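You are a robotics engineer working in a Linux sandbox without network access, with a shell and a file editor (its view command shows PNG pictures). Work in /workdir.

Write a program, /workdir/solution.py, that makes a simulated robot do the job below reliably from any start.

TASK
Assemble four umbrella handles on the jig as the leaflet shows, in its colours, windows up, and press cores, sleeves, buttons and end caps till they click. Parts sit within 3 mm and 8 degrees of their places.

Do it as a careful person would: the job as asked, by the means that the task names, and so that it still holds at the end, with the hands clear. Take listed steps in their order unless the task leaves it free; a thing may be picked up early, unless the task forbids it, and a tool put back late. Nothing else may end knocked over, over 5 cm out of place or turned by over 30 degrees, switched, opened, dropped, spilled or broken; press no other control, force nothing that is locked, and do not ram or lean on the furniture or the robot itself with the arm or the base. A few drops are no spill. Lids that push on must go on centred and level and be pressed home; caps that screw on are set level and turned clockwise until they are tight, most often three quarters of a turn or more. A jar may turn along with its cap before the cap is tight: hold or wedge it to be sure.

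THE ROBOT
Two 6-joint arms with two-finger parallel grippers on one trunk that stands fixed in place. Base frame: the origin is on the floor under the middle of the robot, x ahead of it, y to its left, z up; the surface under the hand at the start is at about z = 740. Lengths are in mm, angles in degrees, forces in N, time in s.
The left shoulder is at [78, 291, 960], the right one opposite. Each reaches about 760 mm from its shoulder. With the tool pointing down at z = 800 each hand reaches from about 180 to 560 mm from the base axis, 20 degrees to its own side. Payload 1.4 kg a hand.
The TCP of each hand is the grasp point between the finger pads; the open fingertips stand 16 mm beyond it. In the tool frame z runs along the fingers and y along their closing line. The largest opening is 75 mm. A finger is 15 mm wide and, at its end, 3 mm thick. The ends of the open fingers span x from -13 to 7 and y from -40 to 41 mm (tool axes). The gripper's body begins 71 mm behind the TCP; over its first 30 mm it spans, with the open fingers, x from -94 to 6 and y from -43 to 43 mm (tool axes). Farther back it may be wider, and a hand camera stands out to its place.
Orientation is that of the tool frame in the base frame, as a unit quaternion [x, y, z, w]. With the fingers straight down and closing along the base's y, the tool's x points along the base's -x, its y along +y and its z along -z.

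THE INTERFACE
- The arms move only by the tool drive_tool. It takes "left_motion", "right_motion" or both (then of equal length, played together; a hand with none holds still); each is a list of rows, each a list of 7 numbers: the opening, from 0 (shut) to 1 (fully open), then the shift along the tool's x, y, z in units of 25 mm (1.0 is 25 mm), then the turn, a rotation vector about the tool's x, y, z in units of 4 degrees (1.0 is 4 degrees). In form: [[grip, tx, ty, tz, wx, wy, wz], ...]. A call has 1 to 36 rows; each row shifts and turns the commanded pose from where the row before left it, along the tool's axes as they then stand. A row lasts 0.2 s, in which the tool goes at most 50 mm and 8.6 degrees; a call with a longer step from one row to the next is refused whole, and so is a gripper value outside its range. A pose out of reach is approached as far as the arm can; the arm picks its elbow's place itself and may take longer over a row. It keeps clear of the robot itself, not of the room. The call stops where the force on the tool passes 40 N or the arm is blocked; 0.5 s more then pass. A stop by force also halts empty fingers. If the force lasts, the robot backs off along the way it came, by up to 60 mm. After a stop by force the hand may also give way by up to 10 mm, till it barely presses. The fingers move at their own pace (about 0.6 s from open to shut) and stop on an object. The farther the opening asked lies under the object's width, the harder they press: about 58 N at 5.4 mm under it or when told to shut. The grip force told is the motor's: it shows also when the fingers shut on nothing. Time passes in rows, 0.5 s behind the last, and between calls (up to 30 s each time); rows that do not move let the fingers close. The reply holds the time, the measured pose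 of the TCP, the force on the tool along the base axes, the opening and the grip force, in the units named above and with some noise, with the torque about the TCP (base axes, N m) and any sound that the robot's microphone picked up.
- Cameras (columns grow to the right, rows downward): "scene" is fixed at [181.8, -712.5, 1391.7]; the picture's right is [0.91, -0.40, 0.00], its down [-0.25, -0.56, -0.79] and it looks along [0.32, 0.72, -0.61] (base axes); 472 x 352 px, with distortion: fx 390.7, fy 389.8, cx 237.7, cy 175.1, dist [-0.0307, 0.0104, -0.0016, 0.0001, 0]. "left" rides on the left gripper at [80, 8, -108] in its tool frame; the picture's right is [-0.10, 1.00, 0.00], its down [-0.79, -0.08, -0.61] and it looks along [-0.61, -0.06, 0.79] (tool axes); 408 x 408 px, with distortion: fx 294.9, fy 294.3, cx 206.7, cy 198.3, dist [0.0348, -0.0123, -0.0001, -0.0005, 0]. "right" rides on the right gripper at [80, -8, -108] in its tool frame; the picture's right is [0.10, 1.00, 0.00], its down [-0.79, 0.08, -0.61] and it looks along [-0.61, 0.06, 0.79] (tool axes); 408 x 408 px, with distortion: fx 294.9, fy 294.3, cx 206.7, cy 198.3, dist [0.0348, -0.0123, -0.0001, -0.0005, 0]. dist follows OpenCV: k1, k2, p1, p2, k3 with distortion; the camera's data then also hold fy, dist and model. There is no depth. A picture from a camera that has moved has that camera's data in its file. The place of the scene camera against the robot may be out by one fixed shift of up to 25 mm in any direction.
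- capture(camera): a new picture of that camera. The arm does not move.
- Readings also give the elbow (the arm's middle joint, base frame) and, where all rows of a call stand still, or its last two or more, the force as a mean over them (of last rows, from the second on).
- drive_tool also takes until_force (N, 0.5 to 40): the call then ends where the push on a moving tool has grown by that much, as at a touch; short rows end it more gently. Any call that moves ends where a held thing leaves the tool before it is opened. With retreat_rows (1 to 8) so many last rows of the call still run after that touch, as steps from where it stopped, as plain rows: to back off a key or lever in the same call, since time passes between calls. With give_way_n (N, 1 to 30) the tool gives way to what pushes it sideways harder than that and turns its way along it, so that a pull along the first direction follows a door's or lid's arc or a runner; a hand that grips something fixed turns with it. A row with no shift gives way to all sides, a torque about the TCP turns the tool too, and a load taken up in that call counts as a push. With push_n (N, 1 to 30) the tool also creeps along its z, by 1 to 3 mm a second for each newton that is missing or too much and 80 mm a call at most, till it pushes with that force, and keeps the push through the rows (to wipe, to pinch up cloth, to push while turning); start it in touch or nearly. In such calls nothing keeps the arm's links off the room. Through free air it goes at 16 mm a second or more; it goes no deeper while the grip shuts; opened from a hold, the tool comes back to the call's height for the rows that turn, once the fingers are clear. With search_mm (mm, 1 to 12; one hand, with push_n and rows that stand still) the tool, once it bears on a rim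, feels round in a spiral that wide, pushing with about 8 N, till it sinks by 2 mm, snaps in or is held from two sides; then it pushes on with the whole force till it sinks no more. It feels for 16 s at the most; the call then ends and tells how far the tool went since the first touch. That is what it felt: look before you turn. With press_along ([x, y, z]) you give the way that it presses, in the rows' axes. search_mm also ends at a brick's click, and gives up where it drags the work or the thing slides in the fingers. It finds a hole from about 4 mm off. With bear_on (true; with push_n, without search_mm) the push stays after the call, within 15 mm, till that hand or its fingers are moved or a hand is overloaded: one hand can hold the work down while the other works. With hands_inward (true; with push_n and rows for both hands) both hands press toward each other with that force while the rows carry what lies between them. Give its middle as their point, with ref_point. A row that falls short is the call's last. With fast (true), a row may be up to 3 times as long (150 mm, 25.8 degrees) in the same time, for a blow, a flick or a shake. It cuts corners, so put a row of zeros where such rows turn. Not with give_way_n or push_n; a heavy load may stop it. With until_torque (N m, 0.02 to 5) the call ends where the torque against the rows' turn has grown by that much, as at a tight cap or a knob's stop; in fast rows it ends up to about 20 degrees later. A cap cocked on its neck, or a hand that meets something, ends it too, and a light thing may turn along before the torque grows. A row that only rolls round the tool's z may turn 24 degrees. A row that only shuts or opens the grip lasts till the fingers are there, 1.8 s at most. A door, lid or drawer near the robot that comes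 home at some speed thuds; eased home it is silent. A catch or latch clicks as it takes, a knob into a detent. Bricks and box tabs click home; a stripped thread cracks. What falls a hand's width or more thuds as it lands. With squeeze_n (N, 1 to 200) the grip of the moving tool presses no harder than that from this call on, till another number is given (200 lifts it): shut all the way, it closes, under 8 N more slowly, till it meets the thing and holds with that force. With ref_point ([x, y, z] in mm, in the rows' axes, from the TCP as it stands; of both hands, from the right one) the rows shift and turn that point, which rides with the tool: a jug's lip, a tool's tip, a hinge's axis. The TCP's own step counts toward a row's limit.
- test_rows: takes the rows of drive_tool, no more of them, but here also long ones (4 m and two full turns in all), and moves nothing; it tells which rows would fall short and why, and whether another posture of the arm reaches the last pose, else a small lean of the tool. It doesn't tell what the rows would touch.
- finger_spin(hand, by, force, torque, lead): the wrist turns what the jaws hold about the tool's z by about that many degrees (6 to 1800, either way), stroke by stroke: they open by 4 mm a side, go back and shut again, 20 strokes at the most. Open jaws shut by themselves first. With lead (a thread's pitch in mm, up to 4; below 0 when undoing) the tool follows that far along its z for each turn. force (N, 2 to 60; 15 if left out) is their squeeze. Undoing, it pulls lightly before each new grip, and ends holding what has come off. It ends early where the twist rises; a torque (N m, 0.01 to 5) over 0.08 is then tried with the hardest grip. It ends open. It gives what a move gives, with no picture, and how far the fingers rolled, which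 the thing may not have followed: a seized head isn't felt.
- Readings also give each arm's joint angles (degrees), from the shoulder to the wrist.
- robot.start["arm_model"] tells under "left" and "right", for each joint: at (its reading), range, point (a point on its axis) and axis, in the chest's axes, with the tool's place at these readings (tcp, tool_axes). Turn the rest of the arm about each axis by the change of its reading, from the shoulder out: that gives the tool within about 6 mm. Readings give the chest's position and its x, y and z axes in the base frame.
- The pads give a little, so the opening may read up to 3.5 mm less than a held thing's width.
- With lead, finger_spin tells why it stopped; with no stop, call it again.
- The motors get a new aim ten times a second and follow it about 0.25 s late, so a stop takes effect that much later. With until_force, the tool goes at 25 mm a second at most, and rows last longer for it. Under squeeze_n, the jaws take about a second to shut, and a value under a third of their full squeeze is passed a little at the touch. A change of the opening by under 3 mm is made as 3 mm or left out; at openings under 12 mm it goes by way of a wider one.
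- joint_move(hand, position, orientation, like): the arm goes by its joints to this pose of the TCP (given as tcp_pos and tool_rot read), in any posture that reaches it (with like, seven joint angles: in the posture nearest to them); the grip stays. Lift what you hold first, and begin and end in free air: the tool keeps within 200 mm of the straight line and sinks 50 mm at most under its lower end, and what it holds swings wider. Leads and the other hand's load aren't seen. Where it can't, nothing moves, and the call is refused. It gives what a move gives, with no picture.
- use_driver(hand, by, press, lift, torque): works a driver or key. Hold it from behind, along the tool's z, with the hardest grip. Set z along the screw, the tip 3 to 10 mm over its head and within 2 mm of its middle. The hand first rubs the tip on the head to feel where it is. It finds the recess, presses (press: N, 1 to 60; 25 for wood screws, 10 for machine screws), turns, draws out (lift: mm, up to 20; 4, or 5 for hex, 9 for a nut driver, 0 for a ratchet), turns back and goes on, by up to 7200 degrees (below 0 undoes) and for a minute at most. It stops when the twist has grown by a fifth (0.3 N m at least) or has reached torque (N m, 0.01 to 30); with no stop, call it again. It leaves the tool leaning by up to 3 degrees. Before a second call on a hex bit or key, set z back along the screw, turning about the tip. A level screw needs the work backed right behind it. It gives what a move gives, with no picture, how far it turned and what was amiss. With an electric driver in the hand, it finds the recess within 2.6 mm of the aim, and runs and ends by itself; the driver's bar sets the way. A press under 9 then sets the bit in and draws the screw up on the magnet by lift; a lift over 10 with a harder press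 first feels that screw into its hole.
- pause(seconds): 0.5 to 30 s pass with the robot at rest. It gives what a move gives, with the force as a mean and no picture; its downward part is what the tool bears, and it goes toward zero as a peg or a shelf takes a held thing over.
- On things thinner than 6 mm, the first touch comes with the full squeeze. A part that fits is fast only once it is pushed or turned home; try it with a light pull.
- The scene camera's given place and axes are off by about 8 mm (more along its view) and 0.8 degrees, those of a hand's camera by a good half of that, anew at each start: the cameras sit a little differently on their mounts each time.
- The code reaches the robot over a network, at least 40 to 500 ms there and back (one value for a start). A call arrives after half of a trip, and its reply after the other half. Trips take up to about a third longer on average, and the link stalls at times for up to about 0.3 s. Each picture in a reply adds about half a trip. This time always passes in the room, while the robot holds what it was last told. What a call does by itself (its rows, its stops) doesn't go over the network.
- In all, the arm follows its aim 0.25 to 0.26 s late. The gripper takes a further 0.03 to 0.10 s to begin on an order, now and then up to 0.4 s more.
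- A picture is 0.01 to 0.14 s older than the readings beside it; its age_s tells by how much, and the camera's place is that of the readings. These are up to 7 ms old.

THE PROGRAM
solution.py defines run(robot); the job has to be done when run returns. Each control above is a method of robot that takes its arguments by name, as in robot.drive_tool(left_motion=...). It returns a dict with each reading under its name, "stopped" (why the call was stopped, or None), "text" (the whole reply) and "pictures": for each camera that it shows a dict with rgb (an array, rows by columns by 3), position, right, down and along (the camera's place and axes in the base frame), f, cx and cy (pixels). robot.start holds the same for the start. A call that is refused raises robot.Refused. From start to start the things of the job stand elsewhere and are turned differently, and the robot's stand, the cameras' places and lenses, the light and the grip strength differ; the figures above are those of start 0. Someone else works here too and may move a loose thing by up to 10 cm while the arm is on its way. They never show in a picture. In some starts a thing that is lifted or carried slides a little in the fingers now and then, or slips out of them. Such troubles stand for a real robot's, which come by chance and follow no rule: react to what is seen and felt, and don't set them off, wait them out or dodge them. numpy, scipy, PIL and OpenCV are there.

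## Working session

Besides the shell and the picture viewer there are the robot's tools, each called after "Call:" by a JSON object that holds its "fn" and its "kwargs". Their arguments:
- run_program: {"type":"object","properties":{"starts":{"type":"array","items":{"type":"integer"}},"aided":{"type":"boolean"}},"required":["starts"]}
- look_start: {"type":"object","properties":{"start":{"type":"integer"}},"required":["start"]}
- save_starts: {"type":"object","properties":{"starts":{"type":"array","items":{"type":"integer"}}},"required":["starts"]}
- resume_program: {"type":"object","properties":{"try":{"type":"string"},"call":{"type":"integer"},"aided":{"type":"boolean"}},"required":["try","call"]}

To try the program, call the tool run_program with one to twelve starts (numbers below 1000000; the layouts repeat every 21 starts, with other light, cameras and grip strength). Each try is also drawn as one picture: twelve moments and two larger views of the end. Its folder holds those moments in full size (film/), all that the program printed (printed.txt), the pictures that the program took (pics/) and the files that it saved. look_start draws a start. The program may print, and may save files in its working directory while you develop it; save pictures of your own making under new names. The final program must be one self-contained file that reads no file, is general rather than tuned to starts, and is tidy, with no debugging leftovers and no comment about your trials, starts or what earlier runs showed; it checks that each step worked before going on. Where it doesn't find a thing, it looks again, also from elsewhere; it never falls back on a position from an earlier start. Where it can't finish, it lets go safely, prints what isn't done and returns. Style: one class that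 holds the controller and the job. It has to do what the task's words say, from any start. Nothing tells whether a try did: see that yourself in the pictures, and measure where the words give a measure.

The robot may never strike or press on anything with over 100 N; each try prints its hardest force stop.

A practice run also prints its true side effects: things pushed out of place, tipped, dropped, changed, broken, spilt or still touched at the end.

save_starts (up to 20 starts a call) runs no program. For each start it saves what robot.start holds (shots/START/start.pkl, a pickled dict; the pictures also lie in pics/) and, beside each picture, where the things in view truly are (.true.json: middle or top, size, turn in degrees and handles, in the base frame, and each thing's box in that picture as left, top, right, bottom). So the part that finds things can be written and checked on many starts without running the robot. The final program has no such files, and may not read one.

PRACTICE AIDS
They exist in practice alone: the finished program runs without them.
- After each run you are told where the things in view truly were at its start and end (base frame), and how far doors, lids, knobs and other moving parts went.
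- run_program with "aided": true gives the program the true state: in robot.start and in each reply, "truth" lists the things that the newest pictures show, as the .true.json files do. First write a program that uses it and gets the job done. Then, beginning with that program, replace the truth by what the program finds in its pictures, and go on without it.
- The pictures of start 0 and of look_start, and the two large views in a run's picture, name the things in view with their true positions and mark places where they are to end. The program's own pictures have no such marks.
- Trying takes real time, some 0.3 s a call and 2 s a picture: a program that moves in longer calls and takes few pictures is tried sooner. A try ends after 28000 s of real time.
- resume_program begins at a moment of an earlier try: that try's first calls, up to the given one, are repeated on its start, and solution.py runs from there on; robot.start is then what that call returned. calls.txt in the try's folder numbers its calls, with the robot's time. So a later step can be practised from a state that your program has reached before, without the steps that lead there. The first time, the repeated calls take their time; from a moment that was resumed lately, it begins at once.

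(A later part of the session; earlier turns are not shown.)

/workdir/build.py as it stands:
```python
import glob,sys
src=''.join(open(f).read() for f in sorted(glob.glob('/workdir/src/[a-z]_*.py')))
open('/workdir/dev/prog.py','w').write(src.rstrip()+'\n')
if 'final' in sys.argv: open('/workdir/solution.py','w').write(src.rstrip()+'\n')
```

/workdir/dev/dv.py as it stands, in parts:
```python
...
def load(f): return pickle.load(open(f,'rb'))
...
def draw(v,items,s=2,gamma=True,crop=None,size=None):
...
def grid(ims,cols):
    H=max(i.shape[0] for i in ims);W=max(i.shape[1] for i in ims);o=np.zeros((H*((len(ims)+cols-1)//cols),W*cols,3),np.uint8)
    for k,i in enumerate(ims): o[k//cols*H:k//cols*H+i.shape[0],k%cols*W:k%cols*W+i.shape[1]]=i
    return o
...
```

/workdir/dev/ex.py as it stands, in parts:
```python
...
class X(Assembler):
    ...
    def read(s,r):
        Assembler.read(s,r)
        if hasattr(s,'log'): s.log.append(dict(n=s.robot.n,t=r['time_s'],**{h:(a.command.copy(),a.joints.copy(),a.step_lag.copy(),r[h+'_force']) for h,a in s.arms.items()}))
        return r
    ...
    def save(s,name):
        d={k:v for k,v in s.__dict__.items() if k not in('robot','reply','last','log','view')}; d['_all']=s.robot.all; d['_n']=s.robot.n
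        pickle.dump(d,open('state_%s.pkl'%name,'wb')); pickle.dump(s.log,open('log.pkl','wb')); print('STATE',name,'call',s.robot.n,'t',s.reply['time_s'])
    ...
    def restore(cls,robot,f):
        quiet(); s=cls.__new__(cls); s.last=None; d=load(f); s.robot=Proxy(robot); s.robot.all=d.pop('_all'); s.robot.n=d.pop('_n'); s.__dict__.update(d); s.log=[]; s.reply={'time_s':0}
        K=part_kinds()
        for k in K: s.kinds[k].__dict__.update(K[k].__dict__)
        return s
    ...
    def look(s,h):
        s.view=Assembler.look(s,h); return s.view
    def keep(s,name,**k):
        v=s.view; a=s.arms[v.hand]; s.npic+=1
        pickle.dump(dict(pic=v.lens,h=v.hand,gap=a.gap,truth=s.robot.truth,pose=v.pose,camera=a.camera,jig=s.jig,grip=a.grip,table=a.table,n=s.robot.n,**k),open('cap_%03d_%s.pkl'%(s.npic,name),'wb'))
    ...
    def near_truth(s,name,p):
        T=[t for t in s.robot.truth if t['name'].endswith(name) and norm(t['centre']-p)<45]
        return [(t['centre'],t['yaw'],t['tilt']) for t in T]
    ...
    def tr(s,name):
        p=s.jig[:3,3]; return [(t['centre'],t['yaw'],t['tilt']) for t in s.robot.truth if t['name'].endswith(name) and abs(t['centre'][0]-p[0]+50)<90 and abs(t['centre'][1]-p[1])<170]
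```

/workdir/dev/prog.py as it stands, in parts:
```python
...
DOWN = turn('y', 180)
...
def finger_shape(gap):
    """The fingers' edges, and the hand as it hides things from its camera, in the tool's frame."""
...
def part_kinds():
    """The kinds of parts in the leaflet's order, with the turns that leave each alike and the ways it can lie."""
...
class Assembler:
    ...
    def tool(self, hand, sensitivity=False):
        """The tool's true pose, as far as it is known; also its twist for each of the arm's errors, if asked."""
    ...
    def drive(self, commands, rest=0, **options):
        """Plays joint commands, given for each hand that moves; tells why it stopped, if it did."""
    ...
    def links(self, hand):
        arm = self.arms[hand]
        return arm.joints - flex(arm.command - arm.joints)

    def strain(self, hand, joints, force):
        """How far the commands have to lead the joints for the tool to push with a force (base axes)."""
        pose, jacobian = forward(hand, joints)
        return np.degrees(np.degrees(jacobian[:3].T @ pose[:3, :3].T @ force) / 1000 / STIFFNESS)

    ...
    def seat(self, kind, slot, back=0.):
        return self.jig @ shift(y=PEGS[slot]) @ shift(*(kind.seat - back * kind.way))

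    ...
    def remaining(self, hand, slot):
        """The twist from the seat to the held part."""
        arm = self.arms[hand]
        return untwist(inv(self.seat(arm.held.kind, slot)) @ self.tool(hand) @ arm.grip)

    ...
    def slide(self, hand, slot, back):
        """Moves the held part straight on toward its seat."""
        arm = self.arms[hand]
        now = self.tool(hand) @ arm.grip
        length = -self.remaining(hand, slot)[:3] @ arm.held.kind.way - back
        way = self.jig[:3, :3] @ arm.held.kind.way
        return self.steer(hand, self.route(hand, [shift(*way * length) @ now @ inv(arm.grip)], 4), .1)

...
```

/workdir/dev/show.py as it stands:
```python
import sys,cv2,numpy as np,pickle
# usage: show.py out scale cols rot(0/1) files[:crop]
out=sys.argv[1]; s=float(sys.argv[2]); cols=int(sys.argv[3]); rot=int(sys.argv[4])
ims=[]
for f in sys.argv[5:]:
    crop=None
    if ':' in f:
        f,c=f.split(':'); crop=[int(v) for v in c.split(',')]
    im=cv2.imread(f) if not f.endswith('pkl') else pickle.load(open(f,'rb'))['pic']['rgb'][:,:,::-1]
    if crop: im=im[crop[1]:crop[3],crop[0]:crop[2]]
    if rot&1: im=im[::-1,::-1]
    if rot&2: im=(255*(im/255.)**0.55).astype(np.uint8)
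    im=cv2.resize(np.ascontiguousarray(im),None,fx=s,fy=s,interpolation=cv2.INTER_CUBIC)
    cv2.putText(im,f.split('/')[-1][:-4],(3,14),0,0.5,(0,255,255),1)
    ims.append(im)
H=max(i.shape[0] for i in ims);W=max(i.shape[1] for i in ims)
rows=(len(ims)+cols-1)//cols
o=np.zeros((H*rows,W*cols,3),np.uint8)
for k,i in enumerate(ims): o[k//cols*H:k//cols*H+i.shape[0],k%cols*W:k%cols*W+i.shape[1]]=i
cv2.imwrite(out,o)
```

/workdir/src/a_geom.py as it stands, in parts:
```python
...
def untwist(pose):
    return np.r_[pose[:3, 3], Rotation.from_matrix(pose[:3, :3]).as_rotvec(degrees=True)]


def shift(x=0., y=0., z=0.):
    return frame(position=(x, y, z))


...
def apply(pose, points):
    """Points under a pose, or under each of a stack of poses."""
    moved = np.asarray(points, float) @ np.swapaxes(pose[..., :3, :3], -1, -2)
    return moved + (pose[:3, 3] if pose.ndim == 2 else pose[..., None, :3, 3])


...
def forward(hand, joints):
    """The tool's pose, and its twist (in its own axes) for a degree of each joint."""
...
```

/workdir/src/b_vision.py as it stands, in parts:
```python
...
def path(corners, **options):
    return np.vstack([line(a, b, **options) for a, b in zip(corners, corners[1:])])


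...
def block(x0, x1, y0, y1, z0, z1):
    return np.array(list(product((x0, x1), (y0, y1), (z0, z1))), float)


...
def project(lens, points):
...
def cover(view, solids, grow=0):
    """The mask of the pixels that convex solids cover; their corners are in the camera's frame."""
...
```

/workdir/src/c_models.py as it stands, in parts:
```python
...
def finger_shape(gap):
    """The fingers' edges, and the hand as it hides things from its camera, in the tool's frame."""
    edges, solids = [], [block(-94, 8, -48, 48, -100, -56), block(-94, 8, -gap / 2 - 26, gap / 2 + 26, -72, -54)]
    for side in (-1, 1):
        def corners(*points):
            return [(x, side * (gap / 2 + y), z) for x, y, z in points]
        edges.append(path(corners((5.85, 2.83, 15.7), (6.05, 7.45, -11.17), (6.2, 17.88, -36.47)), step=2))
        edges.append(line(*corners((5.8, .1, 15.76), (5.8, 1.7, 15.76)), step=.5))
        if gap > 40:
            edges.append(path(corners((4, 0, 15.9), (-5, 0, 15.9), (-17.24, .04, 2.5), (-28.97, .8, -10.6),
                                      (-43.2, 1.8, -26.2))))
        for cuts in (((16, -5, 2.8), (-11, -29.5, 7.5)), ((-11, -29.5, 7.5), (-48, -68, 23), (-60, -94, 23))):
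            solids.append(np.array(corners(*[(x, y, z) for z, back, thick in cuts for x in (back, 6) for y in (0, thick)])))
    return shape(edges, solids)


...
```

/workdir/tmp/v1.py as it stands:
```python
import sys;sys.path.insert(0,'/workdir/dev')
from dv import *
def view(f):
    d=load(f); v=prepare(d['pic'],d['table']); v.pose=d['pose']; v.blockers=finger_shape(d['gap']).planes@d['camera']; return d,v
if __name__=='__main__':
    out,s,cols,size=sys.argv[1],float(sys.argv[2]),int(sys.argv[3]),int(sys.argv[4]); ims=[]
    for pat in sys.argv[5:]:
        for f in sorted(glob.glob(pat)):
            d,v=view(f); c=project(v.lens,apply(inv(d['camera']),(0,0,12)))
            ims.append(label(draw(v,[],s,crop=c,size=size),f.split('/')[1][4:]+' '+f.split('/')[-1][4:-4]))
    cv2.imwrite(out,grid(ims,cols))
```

View /workdir/tmp/a.png

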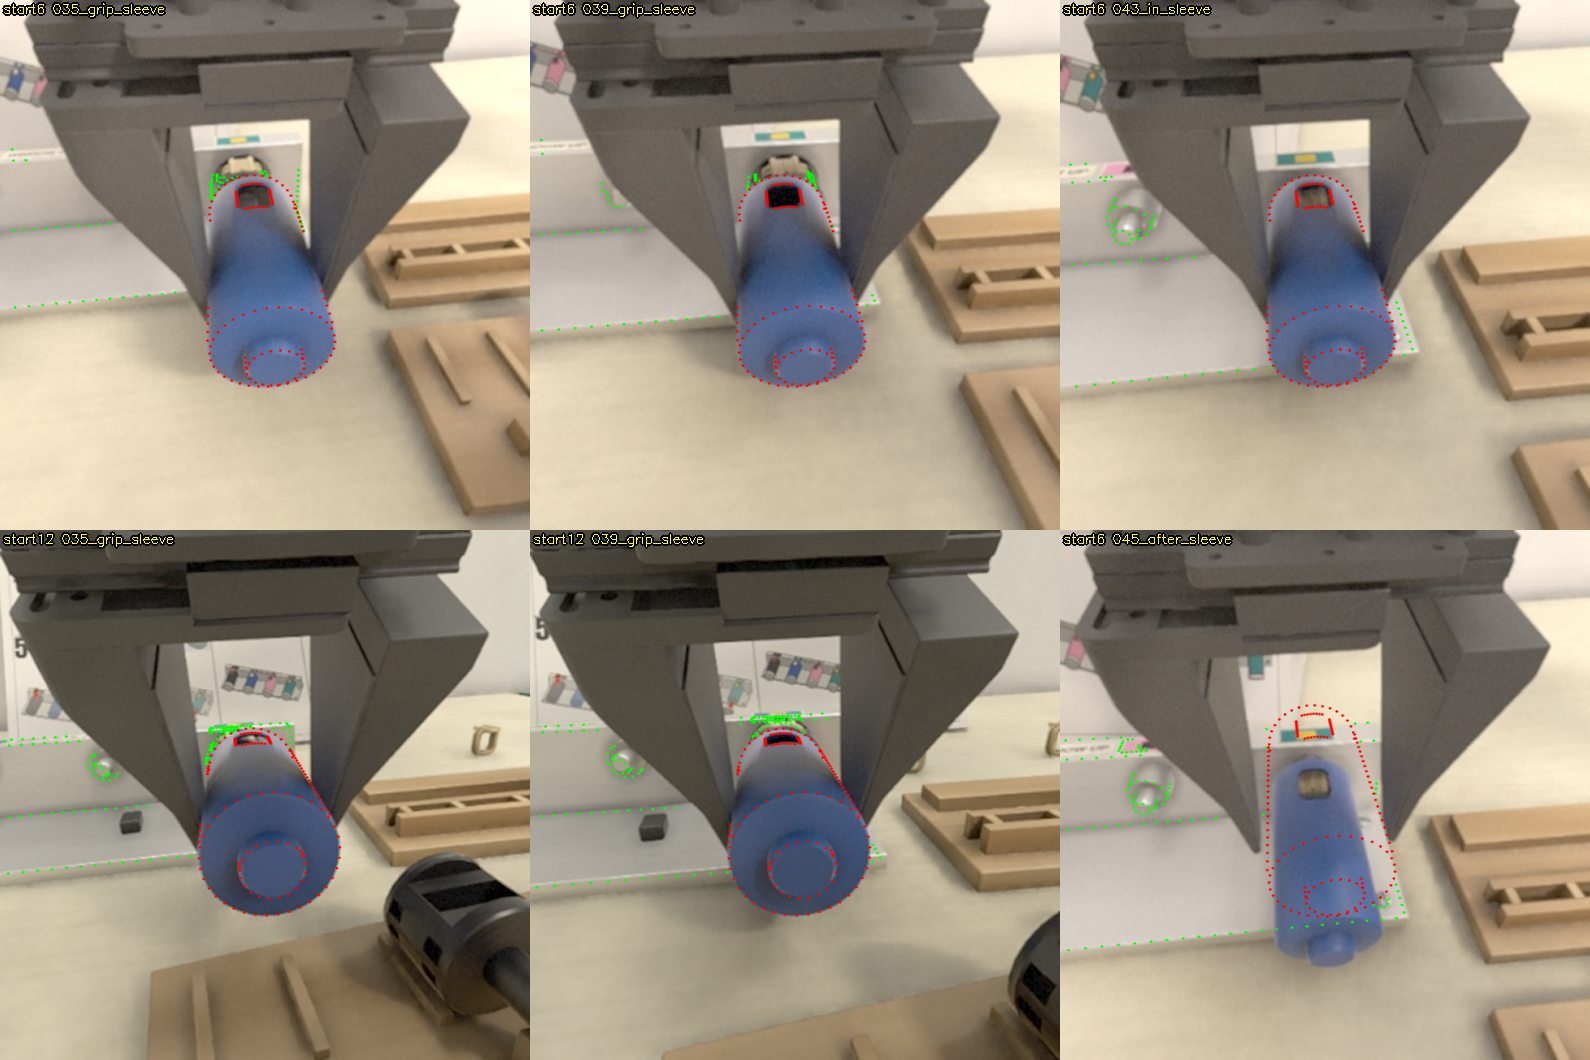

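```bash
cd /workdir && cat > dev/lg.py <<'E'
from dv import *
L=load(sys.argv[1]+'/log.pkl'); h=sys.argv[2]; a,b=int(sys.argv[3]),int(sys.argv[4]); prev=None
for e in L:
    c,q,sl,f=e[h]
    if a<=e['n']<=b and prev is not None: print(e['n'],'lag',c-q,'dq',q-prev,'tcp',forward(h,q)[0][:3,3],'F',np.array(f))
    prev=q
print('q',q if b>L[-1]['n'] else [e[h][1] for e in L if e['n']<=b][-1])
E
python dev/lg.py runs/016_start0 right 104 116; python dev/lg.py runs/016_start6 left 156 173;  python dev/lg.py runs/016_start6 right 179 192; ls runs/016_start3
```

```text
105 lag [-0.13  1.53 -0.84  0.29 -0.49  0.28] dq [ 0.03  0.05 -0.    0.06 -0.11  0.21] tcp [489.71 -54.8  830.11] F [-7.6 -4.1  0.4]
106 lag [-0.17  1.2  -0.62  0.19 -0.49  0.41] dq [ 0.04  0.45 -0.14  0.08 -0.18 -0.  ] tcp [488.6 -54.4 827. ] F [-12.4  -6.3  -0.7]
109 lag [-0.04  1.56  0.89 -1.34 -0.39  0.41] dq [-0.13 -0.01  0.86 -0.84 -0.09  0.  ] tcp [488.88 -55.2  823.3 ] F [9.7 4.9 6.5]
111 lag [ 0.01  1.85  0.67 -1.23 -0.38  0.41] dq [-0.05 -0.37  0.77 -0.63 -0.02 -0.  ] tcp [489.21 -55.49 823.  ] F [9.8 5.  8.8]
113 lag [ 0.05  1.9   1.8  -2.49 -0.39  0.5 ] dq [-0.04 -0.17  0.43 -0.42  0.01 -0.09] tcp [489.66 -55.71 822.52] F [8.8 4.1 9.5]
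115 lag [ 0.03  1.83  2.18 -2.86 -0.39  0.51] dq [ 0.02 -0.08  0.15 -0.14 -0.01 -0.  ] tcp [489.69 -55.5  822.52] F [6.3 3.8 8.3]
q [28.49 63.66 42.51 68.17 94.01 29.4 ]
156 lag [-0.54  1.02 -0.6   0.45 -0.57 -0.79] dq [-0.59  1.38 -2.74  1.17 -0.21 -0.41] tcp [387.7  -40.4  788.61] F [-7.4  7.1 -0.2]
158 lag [-0.38  1.17 -0.83  0.58 -0.41 -0.59] dq [-0.87  2.23 -4.43  1.91 -0.31 -0.9 ] tcp [398.7  -41.6  789.19] F [-9.   8.9 -0.1]
160 lag [-0.58  0.91 -0.5  -0.22 -0.42 -0.56] dq [-0.91  3.63 -6.99  3.8  -0.3  -1.1 ] tcp [410.1 -42.2 789.1] F [-10.1   7.4   0.4]
162 lag [-0.6   0.64  0.29 -1.32 -0.14 -0.81] dq [-0.05  1.59 -3.34  2.86 -0.28  0.  ] tcp [409.58 -42.29 790.5 ] F [-6.4  4.5  0.8]
164 lag [-0.91  0.53  0.05 -2.79  0.87 -0.72] dq [-0.06 -0.02  0.01 -0.07 -0.02 -0.1 ] tcp [410.1  -42.1  790.59] F [-5.5  2.4  1. ]
165 lag [-1.51  0.3  -0.32 -5.24  2.41 -0.74] dq [-0.01  0.01 -0.   -0.1   0.1  -0.  ] tcp [410.7 -42.1 790.5] F [-5.6  0.3  2. ]
166 lag [-2.46 -0.02 -0.88 -9.18  4.94 -0.87] dq [-0.02 -0.03 -0.03 -0.16  0.11  0.09] tcp [411.71 -42.42 790.8 ] F [-13.6   2.9   1.3]
167 lag [ -3.36  -0.38  -1.43 -13.13   7.48  -1.01] dq [-0.07 -0.   -0.04 -0.14  0.09  0.11] tcp [412.9  -42.4  790.91] F [-13.5   0.    1. ]
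168 lag [ -4.31  -0.7   -2.01 -17.04  10.01  -1.14] dq [-0.03 -0.03 -0.01 -0.19  0.11  0.1 ] tcp [413.99 -42.7  791.1 ] F [-17.2   0.    0.7]
169 lag [ -5.2   -1.04  -2.63 -20.98  12.55  -1.17] dq [-0.08 -0.02  0.02 -0.16  0.09 -0.  ] tcp [415.11 -42.41 791.09] F [-17.5  -3.7   1.7]
170 lag [ -6.15  -1.4   -3.2  -24.94  15.01  -1.31] dq [-0.03  0.   -0.02 -0.13  0.18  0.11] tcp [416.11 -42.39 791.1 ] F [-18.8  -5.8   1.7]
171 lag [ -6.57  -1.52  -3.56 -26.79  16.31  -1.32] dq [-0.06 -0.05  0.07 -0.2   0.02 -0.  ] tcp [417.   -42.4  791.18] F [-15.2 -10.5   3.9]
172 lag [ 0.08  0.01 -0.14 -0.15  0.11  0.34] dq [ 0.3   0.09  0.04  1.16 -0.8  -0.21] tcp [409.62 -42.12 790.77] F [ 2.5 -2.1  0.7]
q [43.1  65.03 47.12 64.67 96.1  40.79]
179 lag [ 0.31  0.83  0.27 -1.37  0.16 -0.67] dq [ 17.31  -4.71  39.1  -37.09  -2.81 -35.9 ] tcp [ 259.59 -354.1   815.75] F [ 0.6 -1.2  2.2]
181 lag [-0.49  0.95  0.42 -1.31 -0.66 -0.63] dq [-0.52  4.8   4.65 -9.15 -0.97 -1.5 ] tcp [ 251.51 -352.59  785.36] F [0.3 1.3 3.2]
183 lag [-1.02  3.15  0.8  -3.6  -1.18 -0.86] dq [-0.29  4.35  0.68 -4.76 -0.22 -0.1 ] tcp [ 252.49 -353.19  769.42] F [0.1 2.2 2.1]
185 lag [-1.19  4.36  0.3  -3.67 -1.32 -0.58] dq [-0.    0.   -0.01 -0.11  0.   -0.  ] tcp [ 252.98 -353.29  769.43] F [1.  0.6 2.8]
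186 lag [-1.51  4.5   0.3  -4.11 -1.72 -0.72] dq [0. 0. 0. 0. 0. 0.] tcp [ 252.98 -353.29  769.43] F [0.2 2.2 3.4]
187 lag [-1.56  4.54  0.2  -4.16 -1.83 -0.85] dq [ 0.   -0.04  0.1   0.04  0.09  0.01] tcp [ 252.1  -353.4   769.34] F [1.7 0.1 1.6]
188 lag [-1.53  4.45  0.2  -4.28 -1.82 -0.95] dq [0. 0. 0. 0. 0. 0.] tcp [ 252.1  -353.4   769.34] F [0.6 1.1 1.6]
189 lag [-1.53  4.45  0.2  -4.28 -1.82 -0.95] dq [0. 0. 0. 0. 0. 0.] tcp [ 252.1  -353.4   769.34] F [1.4 1.3 0.7]
190 lag [-1.53  4.45  0.2  -4.28 -1.82 -0.95] dq [0. 0. 0. 0. 0. 0.] tcp [ 252.1  -353.4   769.34] F [1.3 1.1 0.7]
191 lag [-1.54  4.41  0.22 -4.3  -1.83 -0.95] dq [ 0.    0.04 -0.03  0.02  0.    0.  ] tcp [ 252.11 -353.4   769.29] F [0.7 0.6 0.8]
192 lag [-1.46  2.78 -0.24 -3.54 -1.03 -0.76] dq [  1.22 -12.69  -3.89  15.6    0.58   0.3 ] tcp [ 251.91 -350.62  822.01] F [-1.3 -1.9 -3.5]
q [ -9.08  -3.38 145.84  30.42  87.18 -39.39]
calls.txt
cap_001_loc_core.pkl
cap_002_loc_core.pkl
cap_003_loc_core.pkl
film
film.png
log.pkl
out.txt
pics
printed.txt
solution.py
state_setup.pkl
```

```bash
cd /workdir && python dev/show.py tmp/a.png 1 3 2 runs/016_start3/cap_003* runs/016_start3/film/1[01]* 2>&1 | tail -1; ls runs/016_start3/film
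```

```text
00_0s.png
01_7s.png
02_13s.png
03_18s.png
04_24s.png
05_30s.png
06_38s.png
07_44s.png
08_50s.png
09_56s.png
10_62s.png
11_62s.png
```

```bash
cd /workdir && cat > solution.py <<'E'
import sys,os;sys.path.insert(0,'/workdir/dev')
from ex import *
def tau(s,h):
    r=s.reply; a=s.arms[h]; P,J=forward(h,a.joints); R=P[:3,:3]
    return -(np.degrees(J[:3].T@R.T@np.array(r[h+'_force']))/1000+J[3:].T@R.T@np.array(r[h+'_wrist_torque']))
def run(robot):
    s=X.restore(robot,'/workdir/runs/016_start6/state_sleeve3.pkl'); h='left'; a=s.arms[h]; slot=3; kind=s.kinds['sleeve']
    p=s.seat(kind,slot)[:3,3]; tr=lambda:s.near_truth('sleeve',p)
    for back in (25.6,14.8,3): s.slide(h,slot,back)
    s.look(h); print(s.remaining(h,slot),tr())
    s.drive({h:[(s.links(h)+FRICTION.mean(0),1.)]},1); s.look(h); print(s.remaining(h,slot),tr()); s.save('in')
    c=a.command.copy(); st=s.strain(h,a.joints,s.jig[:3,0])
    for f in (2,4,8,12,16,20,24,27,30,33,36):
        stop=s.drive({h:[(c+f*st,.6)]},2); t=tau(s,h); F=s.reply[h+'_force']; s.look(h)
        print(f,'lag',a.command-a.joints,'tau',t,'F',F,s.remaining(h,slot),tr())
        if stop or s.reply.get('heard'): break
    s.drive({h:[(s.links(h)+FRICTION.mean(0),1.)]},1); s.look(h); print(s.remaining(h,slot),tr())
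E
```

```text
(no output)
```

Call:
{"fn": "resume_program", "kwargs": {"try": "016_start6", "call": 155, "aided": true}}

```text
start 6: the program ran to its end; ended at 230 s after 26 calls; force stops 0; side effects: hj sleeve1 is still touched; picture: runs/017_start6/film.png
truly, at the start (base frame, mm): beige catch middle [285.0, -432.0, 753.0], turned 160.0 degrees; beige catch middle [614.0, -215.0, 753.0], turned 101.0 degrees; beige catch middle [350.0, 148.0, 753.0], turned 65.0 degrees; beige catch middle [242.0, -58.0, 753.0], turned 148.0 degrees; sprung core middle [320.0, -139.0, 767.0], turned -180.0 degrees; sprung core middle [320.0, -201.0, 767.0], turned -180.0 degrees; sprung core middle [320.0, -263.0, 767.0], turned -180.0 degrees; sprung core middle [320.0, -325.0, 767.0], turned -180.0 degrees; black grip sleeve middle [266.0, 342.0, 770.0], turned 174.0 degrees; blue grip sleeve middle [278.0, 465.0, 770.0], turned 174.0 degrees; pink grip sleeve middle [272.0, 404.0, 770.0], turned 174.0 degrees; teal grip sleeve middle [260.0, 280.0, 770.0], turned 174.0 degrees; red button middle [214.0, -207.0, 744.0], turned -72.0 degrees; white button middle [225.0, -133.0, 744.0], turned 170.0 degrees; black button middle [260.0, -10.0, 744.0], turned 13.0 degrees; yellow button middle [256.0, -351.0, 744.0], turned -152.0 degrees
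truly, at the end (base frame, mm): beige catch middle [444.0, -50.0, 786.0], turned -180.0 degrees; beige catch middle [614.0, -215.0, 753.0], turned 101.0 degrees; beige catch middle [242.0, -58.0, 753.0], turned 148.0 degrees; sprung core middle [433.0, -50.0, 782.0], turned 90.0 degrees; sprung core middle [320.0, -201.0, 767.0], turned 1.0 degrees; sprung core middle [320.0, -263.0, 767.0], turned 1.0 degrees; sprung core middle [320.0, -325.0, 767.0], turned 1.0 degrees; black grip sleeve middle [266.0, 342.0, 770.0], turned 176.0 degrees; blue grip sleeve middle [414.0, -50.0, 783.0], turned 47.0 degrees; pink grip sleeve middle [272.0, 404.0, 770.0], turned 176.0 degrees; red button middle [214.0, -207.0, 744.0], turned -72.0 degrees; white button middle [225.0, -133.0, 744.0], turned 170.0 degrees; black button middle [260.0, -10.0, 744.0], turned 13.0 degrees; yellow button middle [256.0, -351.0, 744.0], turned -152.0 degrees; end cap middle [429.0, 372.0, 770.0], turned -159.0 degrees; end cap middle [454.0, 493.0, 770.0], turned -159.0 degrees
```

```bash
cd /workdir && cat runs/017*/out.txt | cut -c1-260
```

```text
[-2.75 -2.43  2.12 -0.59  1.29  0.28] [([414.0, -50.0, 783.0], 47.0, 90)]
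[-3.29 -2.75  1.67 -0.54  1.29  0.12] [([414.0, -50.0, 783.0], 46.0, 90)]
STATE in call 161 t 209.8
2 lag [-0.36 -0.22 -0.66 -1.94  1.23  0.  ] tau [-0.42 -2.38 -3.02 -2.2   0.25  0.21] F [-6.8, 5.4, -1.7] [-2.83 -2.04  1.46 -0.55  1.32  0.31] [([414.0, -50.0, 783.0], 48.0, 90)]
4 lag [-0.79 -0.48 -0.81 -3.96  2.53 -0.04] tau [-1.09 -2.7  -3.23 -2.28  0.46  0.19] F [-7.8, 4.5, -2.2] [-2.68 -2.12  1.17 -0.55  1.35  0.35] [([414.0, -50.0, 783.0], 48.0, 90)]
8 lag [-1.73 -1.06 -1.   -8.05  5.1  -0.21] tau [-2.2  -3.69 -4.59 -3.34  0.9   0.23] F [-12.3, 5.7, -2.7] [-2.35 -2.53  0.5  -0.56  1.41  0.52] [([414.0, -50.0, 783.0], 48.0, 90)]
12 lag [ -2.59  -1.35  -1.72 -11.9    7.67  -0.23] tau [-3.44 -2.24 -2.52 -1.77  1.32 -0.06] F [-9.2, -0.9, -1.9] [-2.11 -1.82  0.16 -0.56  1.44  0.59] [([414.0, -50.0, 783.0], 48.0, 90)]
16 lag [ -3.54  -1.76  -2.18 -15.9   10.22  -0.37] tau [-4.5  -4.18 -5.3  -3.93  1.77  0.14] F [-17.0, 3.7, -2.8] [-2.12 -2.04  0.04 -0.56  1.46  0.71] [([414.0, -50.0, 783.0], 49.0, 90)]
20 lag [ -4.49  -2.11  -2.79 -19.81  12.73  -0.42] tau [-6.17 -2.91 -3.35 -2.41  2.35 -0.19] F [-14.5, -3.5, -2.3] [-2.19 -1.92 -0.16 -0.51  1.45  0.73] [([414.0, -50.0, 783.0], 48.0, 90)]
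24 lag [ -5.41  -2.45  -3.42 -23.7   15.25  -0.53] tau [-7.61 -2.79 -3.28 -2.39  2.8  -0.21] F [-16.4, -5.5, -2.1] [-2.02 -1.71 -0.35 -0.5   1.43  0.85] [([414.0, -50.0, 783.0], 49.0, 90)]
27 lag [ -6.11  -2.64  -3.9  -26.67  17.13  -0.48] tau [-8.58 -4.35 -6.09 -4.7   3.05 -0.06] F [-25.5, 0.3, -2.2] [-2.01 -1.47  0.03 -0.46  1.41  0.79] [([414.0, -50.0, 783.0], 49.0, 90)]
   [178] REPLY ['stopped in row 3 (left hand): the arm was blocked; the commanded pose is now the measured one'] []
30 lag [-0.23 -0.09 -0.03 -0.27  0.16 -0.03] tau [-0.01 -0.81 -0.38  0.07 -0.04  0.03] F [0.1, 0.0, -1.8] [-1.93 -1.74  1.31 -0.51  1.11  0.29] [([414.0, -50.0, 783.0], 45.0, 90)]
[-1.58 -1.28  1.27 -0.56  1.12  0.58] [([414.0, -50.0, 783.0], 47.0, 90)]
```

```bash
cd /workdir && cat > solution.py <<'E'
import sys,os;sys.path.insert(0,'/workdir/dev')
from ex import *
def run(robot):
    s=X.restore(robot,'/workdir/runs/017_start6/state_in.pkl'); h='left'; a=s.arms[h]; slot=3; kind=s.kinds['sleeve']
    p=s.seat(kind,slot)[:3,3]; tr=lambda:s.near_truth('sleeve',p)
    c=a.command.copy()
    for F in [(0,0,-6),(3,0,-6),(0,0,-3),(6,0,-6),(12,0,-6),(18,0,-6),(24,0,-6),(24,0,-10),(24,4,-3),(24,-4,-3),(24,0,4)]:
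        stop=s.drive({h:[(c+s.strain(h,a.joints,np.array(F,float)),.6)]},1); heard=s.reply.get('heard'); s.look(h)
        print(F,s.remaining(h,slot),tr())
        if stop or heard: break
    s.drive({h:[(s.links(h)+FRICTION.mean(0),1.)]},1); s.look(h); s.keep('end'); print(s.remaining(h,slot),tr())
E
```

```text
(no output)
```

Call:
{"fn": "resume_program", "kwargs": {"try": "017_start6", "call": 161, "aided": true}}

```text
start 6: the program ran to its end; ended at 226 s after 16 calls; force stops 0; side effects: hj sleeve1 is still touched; picture: runs/018_start6/film.png
truly, at the start (base frame, mm): beige catch middle [285.0, -432.0, 753.0], turned 160.0 degrees; beige catch middle [614.0, -215.0, 753.0], turned 101.0 degrees; beige catch middle [350.0, 148.0, 753.0], turned 65.0 degrees; beige catch middle [242.0, -58.0, 753.0], turned 148.0 degrees; sprung core middle [320.0, -139.0, 767.0], turned -180.0 degrees; sprung core middle [320.0, -201.0, 767.0], turned -180.0 degrees; sprung core middle [320.0, -263.0, 767.0], turned -180.0 degrees; sprung core middle [320.0, -325.0, 767.0], turned -180.0 degrees; black grip sleeve middle [266.0, 342.0, 770.0], turned 174.0 degrees; blue grip sleeve middle [278.0, 465.0, 770.0], turned 174.0 degrees; pink grip sleeve middle [272.0, 404.0, 770.0], turned 174.0 degrees; teal grip sleeve middle [260.0, 280.0, 770.0], turned 174.0 degrees; red button middle [214.0, -207.0, 744.0], turned -72.0 degrees; white button middle [225.0, -133.0, 744.0], turned 170.0 degrees; black button middle [260.0, -10.0, 744.0], turned 13.0 degrees; yellow button middle [256.0, -351.0, 744.0], turned -152.0 degrees
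truly, at the end (base frame, mm): beige catch middle [445.0, -50.0, 786.0], turned -180.0 degrees; beige catch middle [614.0, -215.0, 753.0], turned 101.0 degrees; beige catch middle [242.0, -58.0, 753.0], turned 148.0 degrees; sprung core middle [433.0, -50.0, 782.0], turned 94.0 degrees; sprung core middle [320.0, -201.0, 767.0], turned 1.0 degrees; sprung core middle [320.0, -263.0, 767.0], turned 1.0 degrees; sprung core middle [320.0, -325.0, 767.0], turned 1.0 degrees; black grip sleeve middle [266.0, 342.0, 770.0], turned 176.0 degrees; blue grip sleeve middle [418.0, -50.0, 782.0], turned 151.0 degrees; pink grip sleeve middle [272.0, 404.0, 770.0], turned 176.0 degrees; red button middle [214.0, -207.0, 744.0], turned -72.0 degrees; white button middle [225.0, -133.0, 744.0], turned 170.0 degrees; black button middle [260.0, -10.0, 744.0], turned 13.0 degrees; yellow button middle [256.0, -351.0, 744.0], turned -152.0 degrees; end cap middle [429.0, 372.0, 770.0], turned -159.0 degrees; end cap middle [454.0, 493.0, 770.0], turned -159.0 degrees
```

```bash
cd /workdir && cat runs/018*/out.txt | cut -c1-260; head -3 runs/017_start6/calls.txt; tail -2 runs/017_start6/calls.txt
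```

```text
(0, 0, -6) [-3.96 -2.63  1.65 -0.52  1.28  0.1 ] [([414.0, -50.0, 782.0], 41.0, 90)]
(3, 0, -6) [-0.03 -2.5   0.89 -0.41  0.47  0.39] [([417.0, -50.0, 782.0], 144.0, 90)]
(0, 0, -3) [-0.18 -2.65  0.93 -0.42  0.52  0.3 ] [([417.0, -50.0, 782.0], 144.0, 90)]
(6, 0, -6) [ 0.61 -2.53  0.56 -0.38  0.51  0.4 ] [([417.0, -50.0, 782.0], 150.0, 90)]
(12, 0, -6) [ 0.88 -2.16 -0.25 -0.39  0.54  0.64] [([417.0, -50.0, 782.0], 151.0, 90)]
(18, 0, -6) [ 1.21 -1.66 -0.93 -0.37  0.57  0.52] [([417.0, -50.0, 781.0], 154.0, 91)]
   [174] REPLY ['heard: snap'] ['heard']
(24, 0, -6) [ 2.35 -1.17 -0.68 -0.38  0.43  0.7 ] [([418.0, -50.0, 782.0], 153.0, 91)]
[ 1.21 -1.54  0.93 -0.43  0.25  0.05] [([418.0, -50.0, 782.0], 151.0, 91)]
1 1.7 s joint_move
2 3.1 s joint_move
3 4.9 s drive_tool
180 229.4 s drive_tool
181 229.7 s capture
```

```bash
cd /workdir && cat > tmp/v3.py <<'E'
from v1 import *
def fs(gap):
    solids=[block(-94, 7, -48, 48, -100, -64), block(-94, 7, -gap / 2 - 33, gap / 2 + 33, -72, -63.5)]
    for side in (-1, 1):
        def corners(*points): return [(x, side * (gap / 2 + y), z) for x, y, z in points]
        for cuts in (((16, -5, 2.8), (-11, -29.5, 7.5)), ((-11, -29.5, 7.5), (-36.5, -55, 18), (-56, -80, 34), (-64, -94, 34))):
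            solids.append(np.array(corners(*[(x, y, z) for z, back, thick in cuts for x in (back, 6) for y in (0, thick)])))
    return solids
ims=[]
for f in ['runs/016_start6/cap_039*','runs/016_start12/cap_002*','runs/016_start0/cap_024*']:
    f=glob.glob(f)[0]; d,v=view(f); im=draw(v,[],1.3)
    for S,col in ((finger_shape(d['gap']).solids,(0,0,255)),(fs(d['gap']),(0,255,0))):
        m=cover(v,[apply(inv(d['camera']),s) for s in S]); m=cv2.resize(m.astype(np.uint8),None,fx=1.3,fy=1.3,interpolation=0)[::-1,::-1]
        cv2.drawContours(im,cv2.findContours(np.ascontiguousarray(m),cv2.RETR_LIST,1)[0],-1,col,1)
    ims.append(im[:380])
cv2.imwrite('tmp/a.png',grid(ims,3))
E
python tmp/v3.py
```

```text
(no output)
```

View /workdir/tmp/a.png

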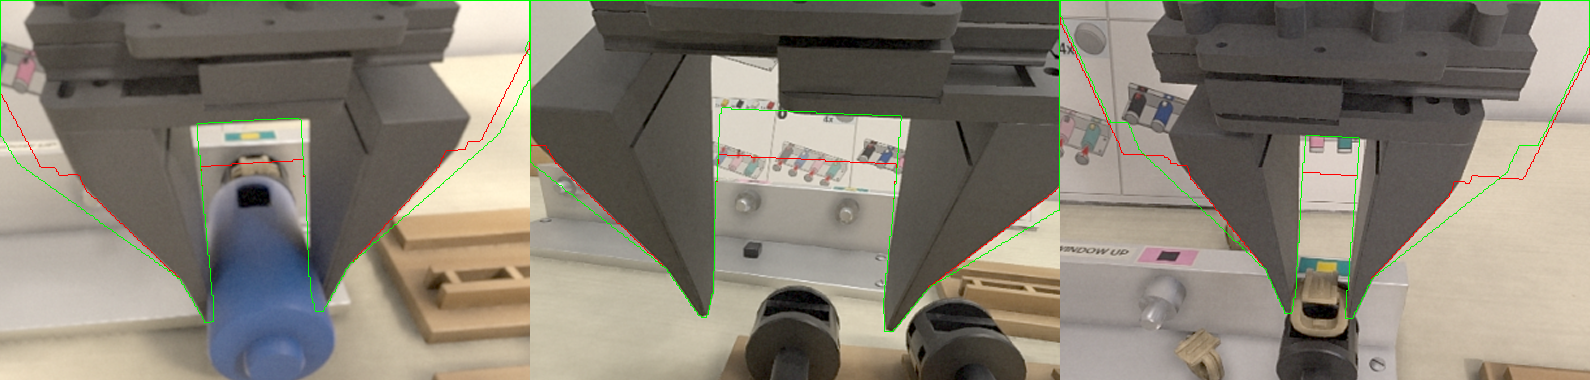

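```bash
cd /workdir && python - <<'E'
import re
p='src/c_models.py'; s=open(p).read()
s=s.replace("[block(-94, 8, -48, 48, -100, -56), block(-94, 8, -gap / 2 - 26, gap / 2 + 26, -72, -54)]","[block(-94, 7, -48, 48, -100, -64), block(-94, 7, -gap / 2 - 33, gap / 2 + 33, -72, -63.5)]")
s=s.replace("((-11, -29.5, 7.5), (-48, -68, 23), (-60, -94, 23))","((-11, -29.5, 7.5), (-56, -78, 28), (-64, -94, 28))")
open(p,'w').write(s)
E
python build.py; cat > tmp/v4.py <<'E'
from v1 import *
for st in (0,6,12):
    G0=None
    for f in sorted(glob.glob(f'runs/016_start{st}/cap_*catch*')):
        d=load(f); tool=d['pose']@inv(d['camera'])
        P=d['thing'] if 'thing' in d else tool@d['grip']
        T=min([t for t in d['truth'] if 'catch' in t['name']],key=lambda t:norm(t['centre']-P[:3,3]))
        if 'thing' in d: L=P
        print(st,f.split('/')[-1][4:-4],np.array(T['centre'])-P[:3,3],'yaw',T['yaw'],'tilt',T['tilt'],'mine',Rotation.from_matrix(P[:3,:3]).as_euler('ZYX',degrees=True),'' if 'thing' in d else untwist(DOWN@inv(DOWN)@d['grip']@DOWN), T.get('size'))
print(T)
E
python tmp/v4.py | awk 'NR%15<9 || NR%15==13'
```

```text
0 016_loc_catch [ 2.5   2.57 -0.38] yaw -135.0 tilt 0 mine [45.35 -0.14 -0.25]  [17.0, 23.0, 26.0]
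0 017_loc_catch [ 2.42  3.44 -0.16] yaw -135.0 tilt 0 mine [44.42 -0.97  0.09]  [17.0, 23.0, 26.0]
0 018_loc_catch [ 1.91  3.66 -0.15] yaw -135.0 tilt 0 mine [44.22 -1.17 -0.02]  [17.0, 23.0, 26.0]
0 019_grip_catch [1.99 3.92 1.52] yaw -135.0 tilt 1 mine [44.38 -4.2  -0.42] [ 2.67 -0.   15.59  0.31 11.95 -0.12] [17.0, 23.0, 26.0]
0 020_grip_catch [ 9.94  1.09 -4.01] yaw -180.0 tilt 3 mine [ 0.12 -1.88  1.26] [ 2.72 -0.02 15.53  0.29 11.94 -0.39] [17.0, 23.0, 26.0]
0 021_grip_catch [8.56 2.54 1.07] yaw -180.0 tilt 5 mine [-0.07 -0.72 -0.08] [ 2.33 -0.09 15.49  0.11 10.85 -0.63] [17.0, 23.0, 26.0]
0 022_grip_catch [ 9.79  3.47 -0.11] yaw 180.0 tilt 5 mine [-0.24 -1.16  0.05] [ 2.28 -0.06 15.61 -0.05 10.02 -0.86] [17.0, 23.0, 26.0]
0 023_grip_catch [ 9.22  5.01 -0.52] yaw 180.0 tilt 6 mine [-0.39  0.07  0.05] [ 2.05 -0.12 15.42  0.04 10.6  -1.14] [17.0, 23.0, 26.0]
0 028_in_catch [ 7.13  6.55 -0.04] yaw 180.0 tilt 5 mine [-0.4   0.01  0.3 ] [ 2.05 -0.17 15.44  0.11 10.81 -1.24] [17.0, 23.0, 26.0]
0 030_after_catch [ 18.85   9.24 -20.34] yaw 106.0 tilt 89 mine [-0.42  0.31  0.34] [ 2.05 -0.17 15.44  0.11 10.81 -1.24] [17.0, 23.0, 26.0]
6 016_loc_catch [ 5.18 -3.78 -0.39] yaw 160.0 tilt 0 mine [-19.71  -0.17  -0.49]  [17.0, 23.0, 26.0]
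6 017_loc_catch [ 5.85 -3.82 -0.85] yaw 160.0 tilt 0 mine [-20.19  -0.42  -0.94]  [17.0, 23.0, 26.0]
6 018_loc_catch [ 5.33 -5.01 -0.72] yaw 160.0 tilt 0 mine [-20.31  -0.8   -1.3 ]  [17.0, 23.0, 26.0]
6 019_grip_catch [ 5.22 -5.16 -0.63] yaw 159.0 tilt 0 mine [-20.72  -3.06  -0.81] [ 1.99  0.05 15.54  0.01  7.75  0.18] [17.0, 23.0, 26.0]
6 020_grip_catch [ 1.74 -4.81 -0.06] yaw -179.0 tilt 3 mine [ 0.9  -0.91  0.63] [ 1.82  0.07 15.54  0.25  7.47  0.04] [17.0, 23.0, 26.0]
6 021_grip_catch [ 2.09 -5.17  0.17] yaw 180.0 tilt 3 mine [ 0.22 -1.04  0.35] [ 1.65  0.14 15.62  0.3   6.81 -0.53] [17.0, 23.0, 26.0]
6 022_grip_catch [ 1.73 -4.4   0.63] yaw 179.0 tilt 4 mine [-0.34 -0.03 -0.31] [ 1.48 -0.08 15.5   0.48  6.74 -0.27] [17.0, 23.0, 26.0]
6 023_grip_catch [ 1.8  -4.8  -0.14] yaw 179.0 tilt 4 mine [-1.55 -0.19 -0.54] [ 1.42 -0.08 15.34  0.63  6.68  0.03] [17.0, 23.0, 26.0]
6 028_in_catch [ 1.61 -5.2  -0.07] yaw 180.0 tilt 4 mine [-0.36 -0.1  -0.36] [ 1.46 -0.04 15.38  0.63  6.5   0.32] [17.0, 23.0, 26.0]
6 030_after_catch [  0.29  -7.04 -38.28] yaw -180.0 tilt 1 mine [-0.54 -0.14 -0.41] [ 1.46 -0.04 15.38  0.63  6.5   0.32] [17.0, 23.0, 26.0]
12 016_loc_catch [3.94 0.64 0.31] yaw 2.0 tilt 0 mine [ 2.12 -0.47  0.  ]  [17.0, 23.0, 26.0]
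12 017_loc_catch [4.22 1.18 0.03] yaw 2.0 tilt 0 mine [ 1.84 -0.73 -0.35]  [17.0, 23.0, 26.0]
12 018_loc_catch [ 4.75  1.34 -0.21] yaw 2.0 tilt 0 mine [ 1.72 -1.02 -0.56]  [17.0, 23.0, 26.0]
12 019_grip_catch [ 4.46 -0.16  0.06] yaw 2.0 tilt 0 mine [ 1.65 -2.   -0.67] [ 1.79  0.05 15.11 -0.38  8.46  0.18] [17.0, 23.0, 26.0]
12 020_grip_catch [ 2.9   0.31 -0.91] yaw 1.0 tilt 1 mine [ 0.57 -1.26  0.19] [ 1.85 -0.02 15.14 -0.1   8.27 -0.05] [17.0, 23.0, 26.0]
12 021_grip_catch [ 3.35  0.79 -0.67] yaw 0.0 tilt 1 mine [-0.28 -1.12  0.31] [ 1.57  0.01 14.96 -0.36  7.88 -0.02] [17.0, 23.0, 26.0]
12 022_grip_catch [ 3.78  0.41 -0.13] yaw 0.0 tilt 2 mine [-0.4  -0.77 -0.01] [ 1.52  0.04 14.88 -0.05  7.77  0.14] [17.0, 23.0, 26.0]
12 023_grip_catch [ 4.25  1.   -0.21] yaw 0.0 tilt 2 mine [-0.48 -0.69 -0.07] [ 1.59  0.04 14.8   0.1   7.43  0.33] [17.0, 23.0, 26.0]
12 028_in_catch [ 5.19  0.3  -0.4 ] yaw -1.0 tilt 2 mine [-1.98 -1.23 -0.12] [ 2.43  0.25 15.15  0.09  7.16  1.22] [17.0, 23.0, 26.0]
12 030_after_catch [  2.36   1.16 -44.48] yaw 0.0 tilt 3 mine [-1.96 -1.13 -0.14] [ 2.43  0.25 15.15  0.09  7.16  1.22] [17.0, 23.0, 26.0]
{'name': 'beige catch', 'centre': [494.0, -99.0, 786.0], 'size': [17.0, 23.0, 26.0], 'yaw': 0.0, 'tilt': 3, 'foot_top_z': [772.0, 799.0]}
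```

```bash
cd /workdir && cat > tmp/v5.py <<'E'
from v1 import *
K=part_kinds(); ims=[]
for f in ['016_start0/cap_017','016_start0/cap_018','016_start6/cap_018','016_start12/cap_018','016_start0/cap_019','016_start12/cap_019','016_start6/cap_030','016_start0/cap_030']:
    f=glob.glob('runs/'+f+'*')[0]; d,v=view(f); tool=d['pose']@inv(d['camera'])
    P=d['thing'] if 'thing' in d else tool@d['grip']
    if 'after' in f: P=d['jig']@shift(-29.85+8*('start0' in f),PEGS[3],4.2+14*('start0' in f))
    T=inv(v.pose)@P
    a=draw(v,[],4.4,crop=project(v.lens,T[:3,3]),size=360)
    ims.append(a)
cv2.imwrite('tmp/a.png',grid(ims,4))
E
python tmp/v5.py
```

```text
(no output)
```

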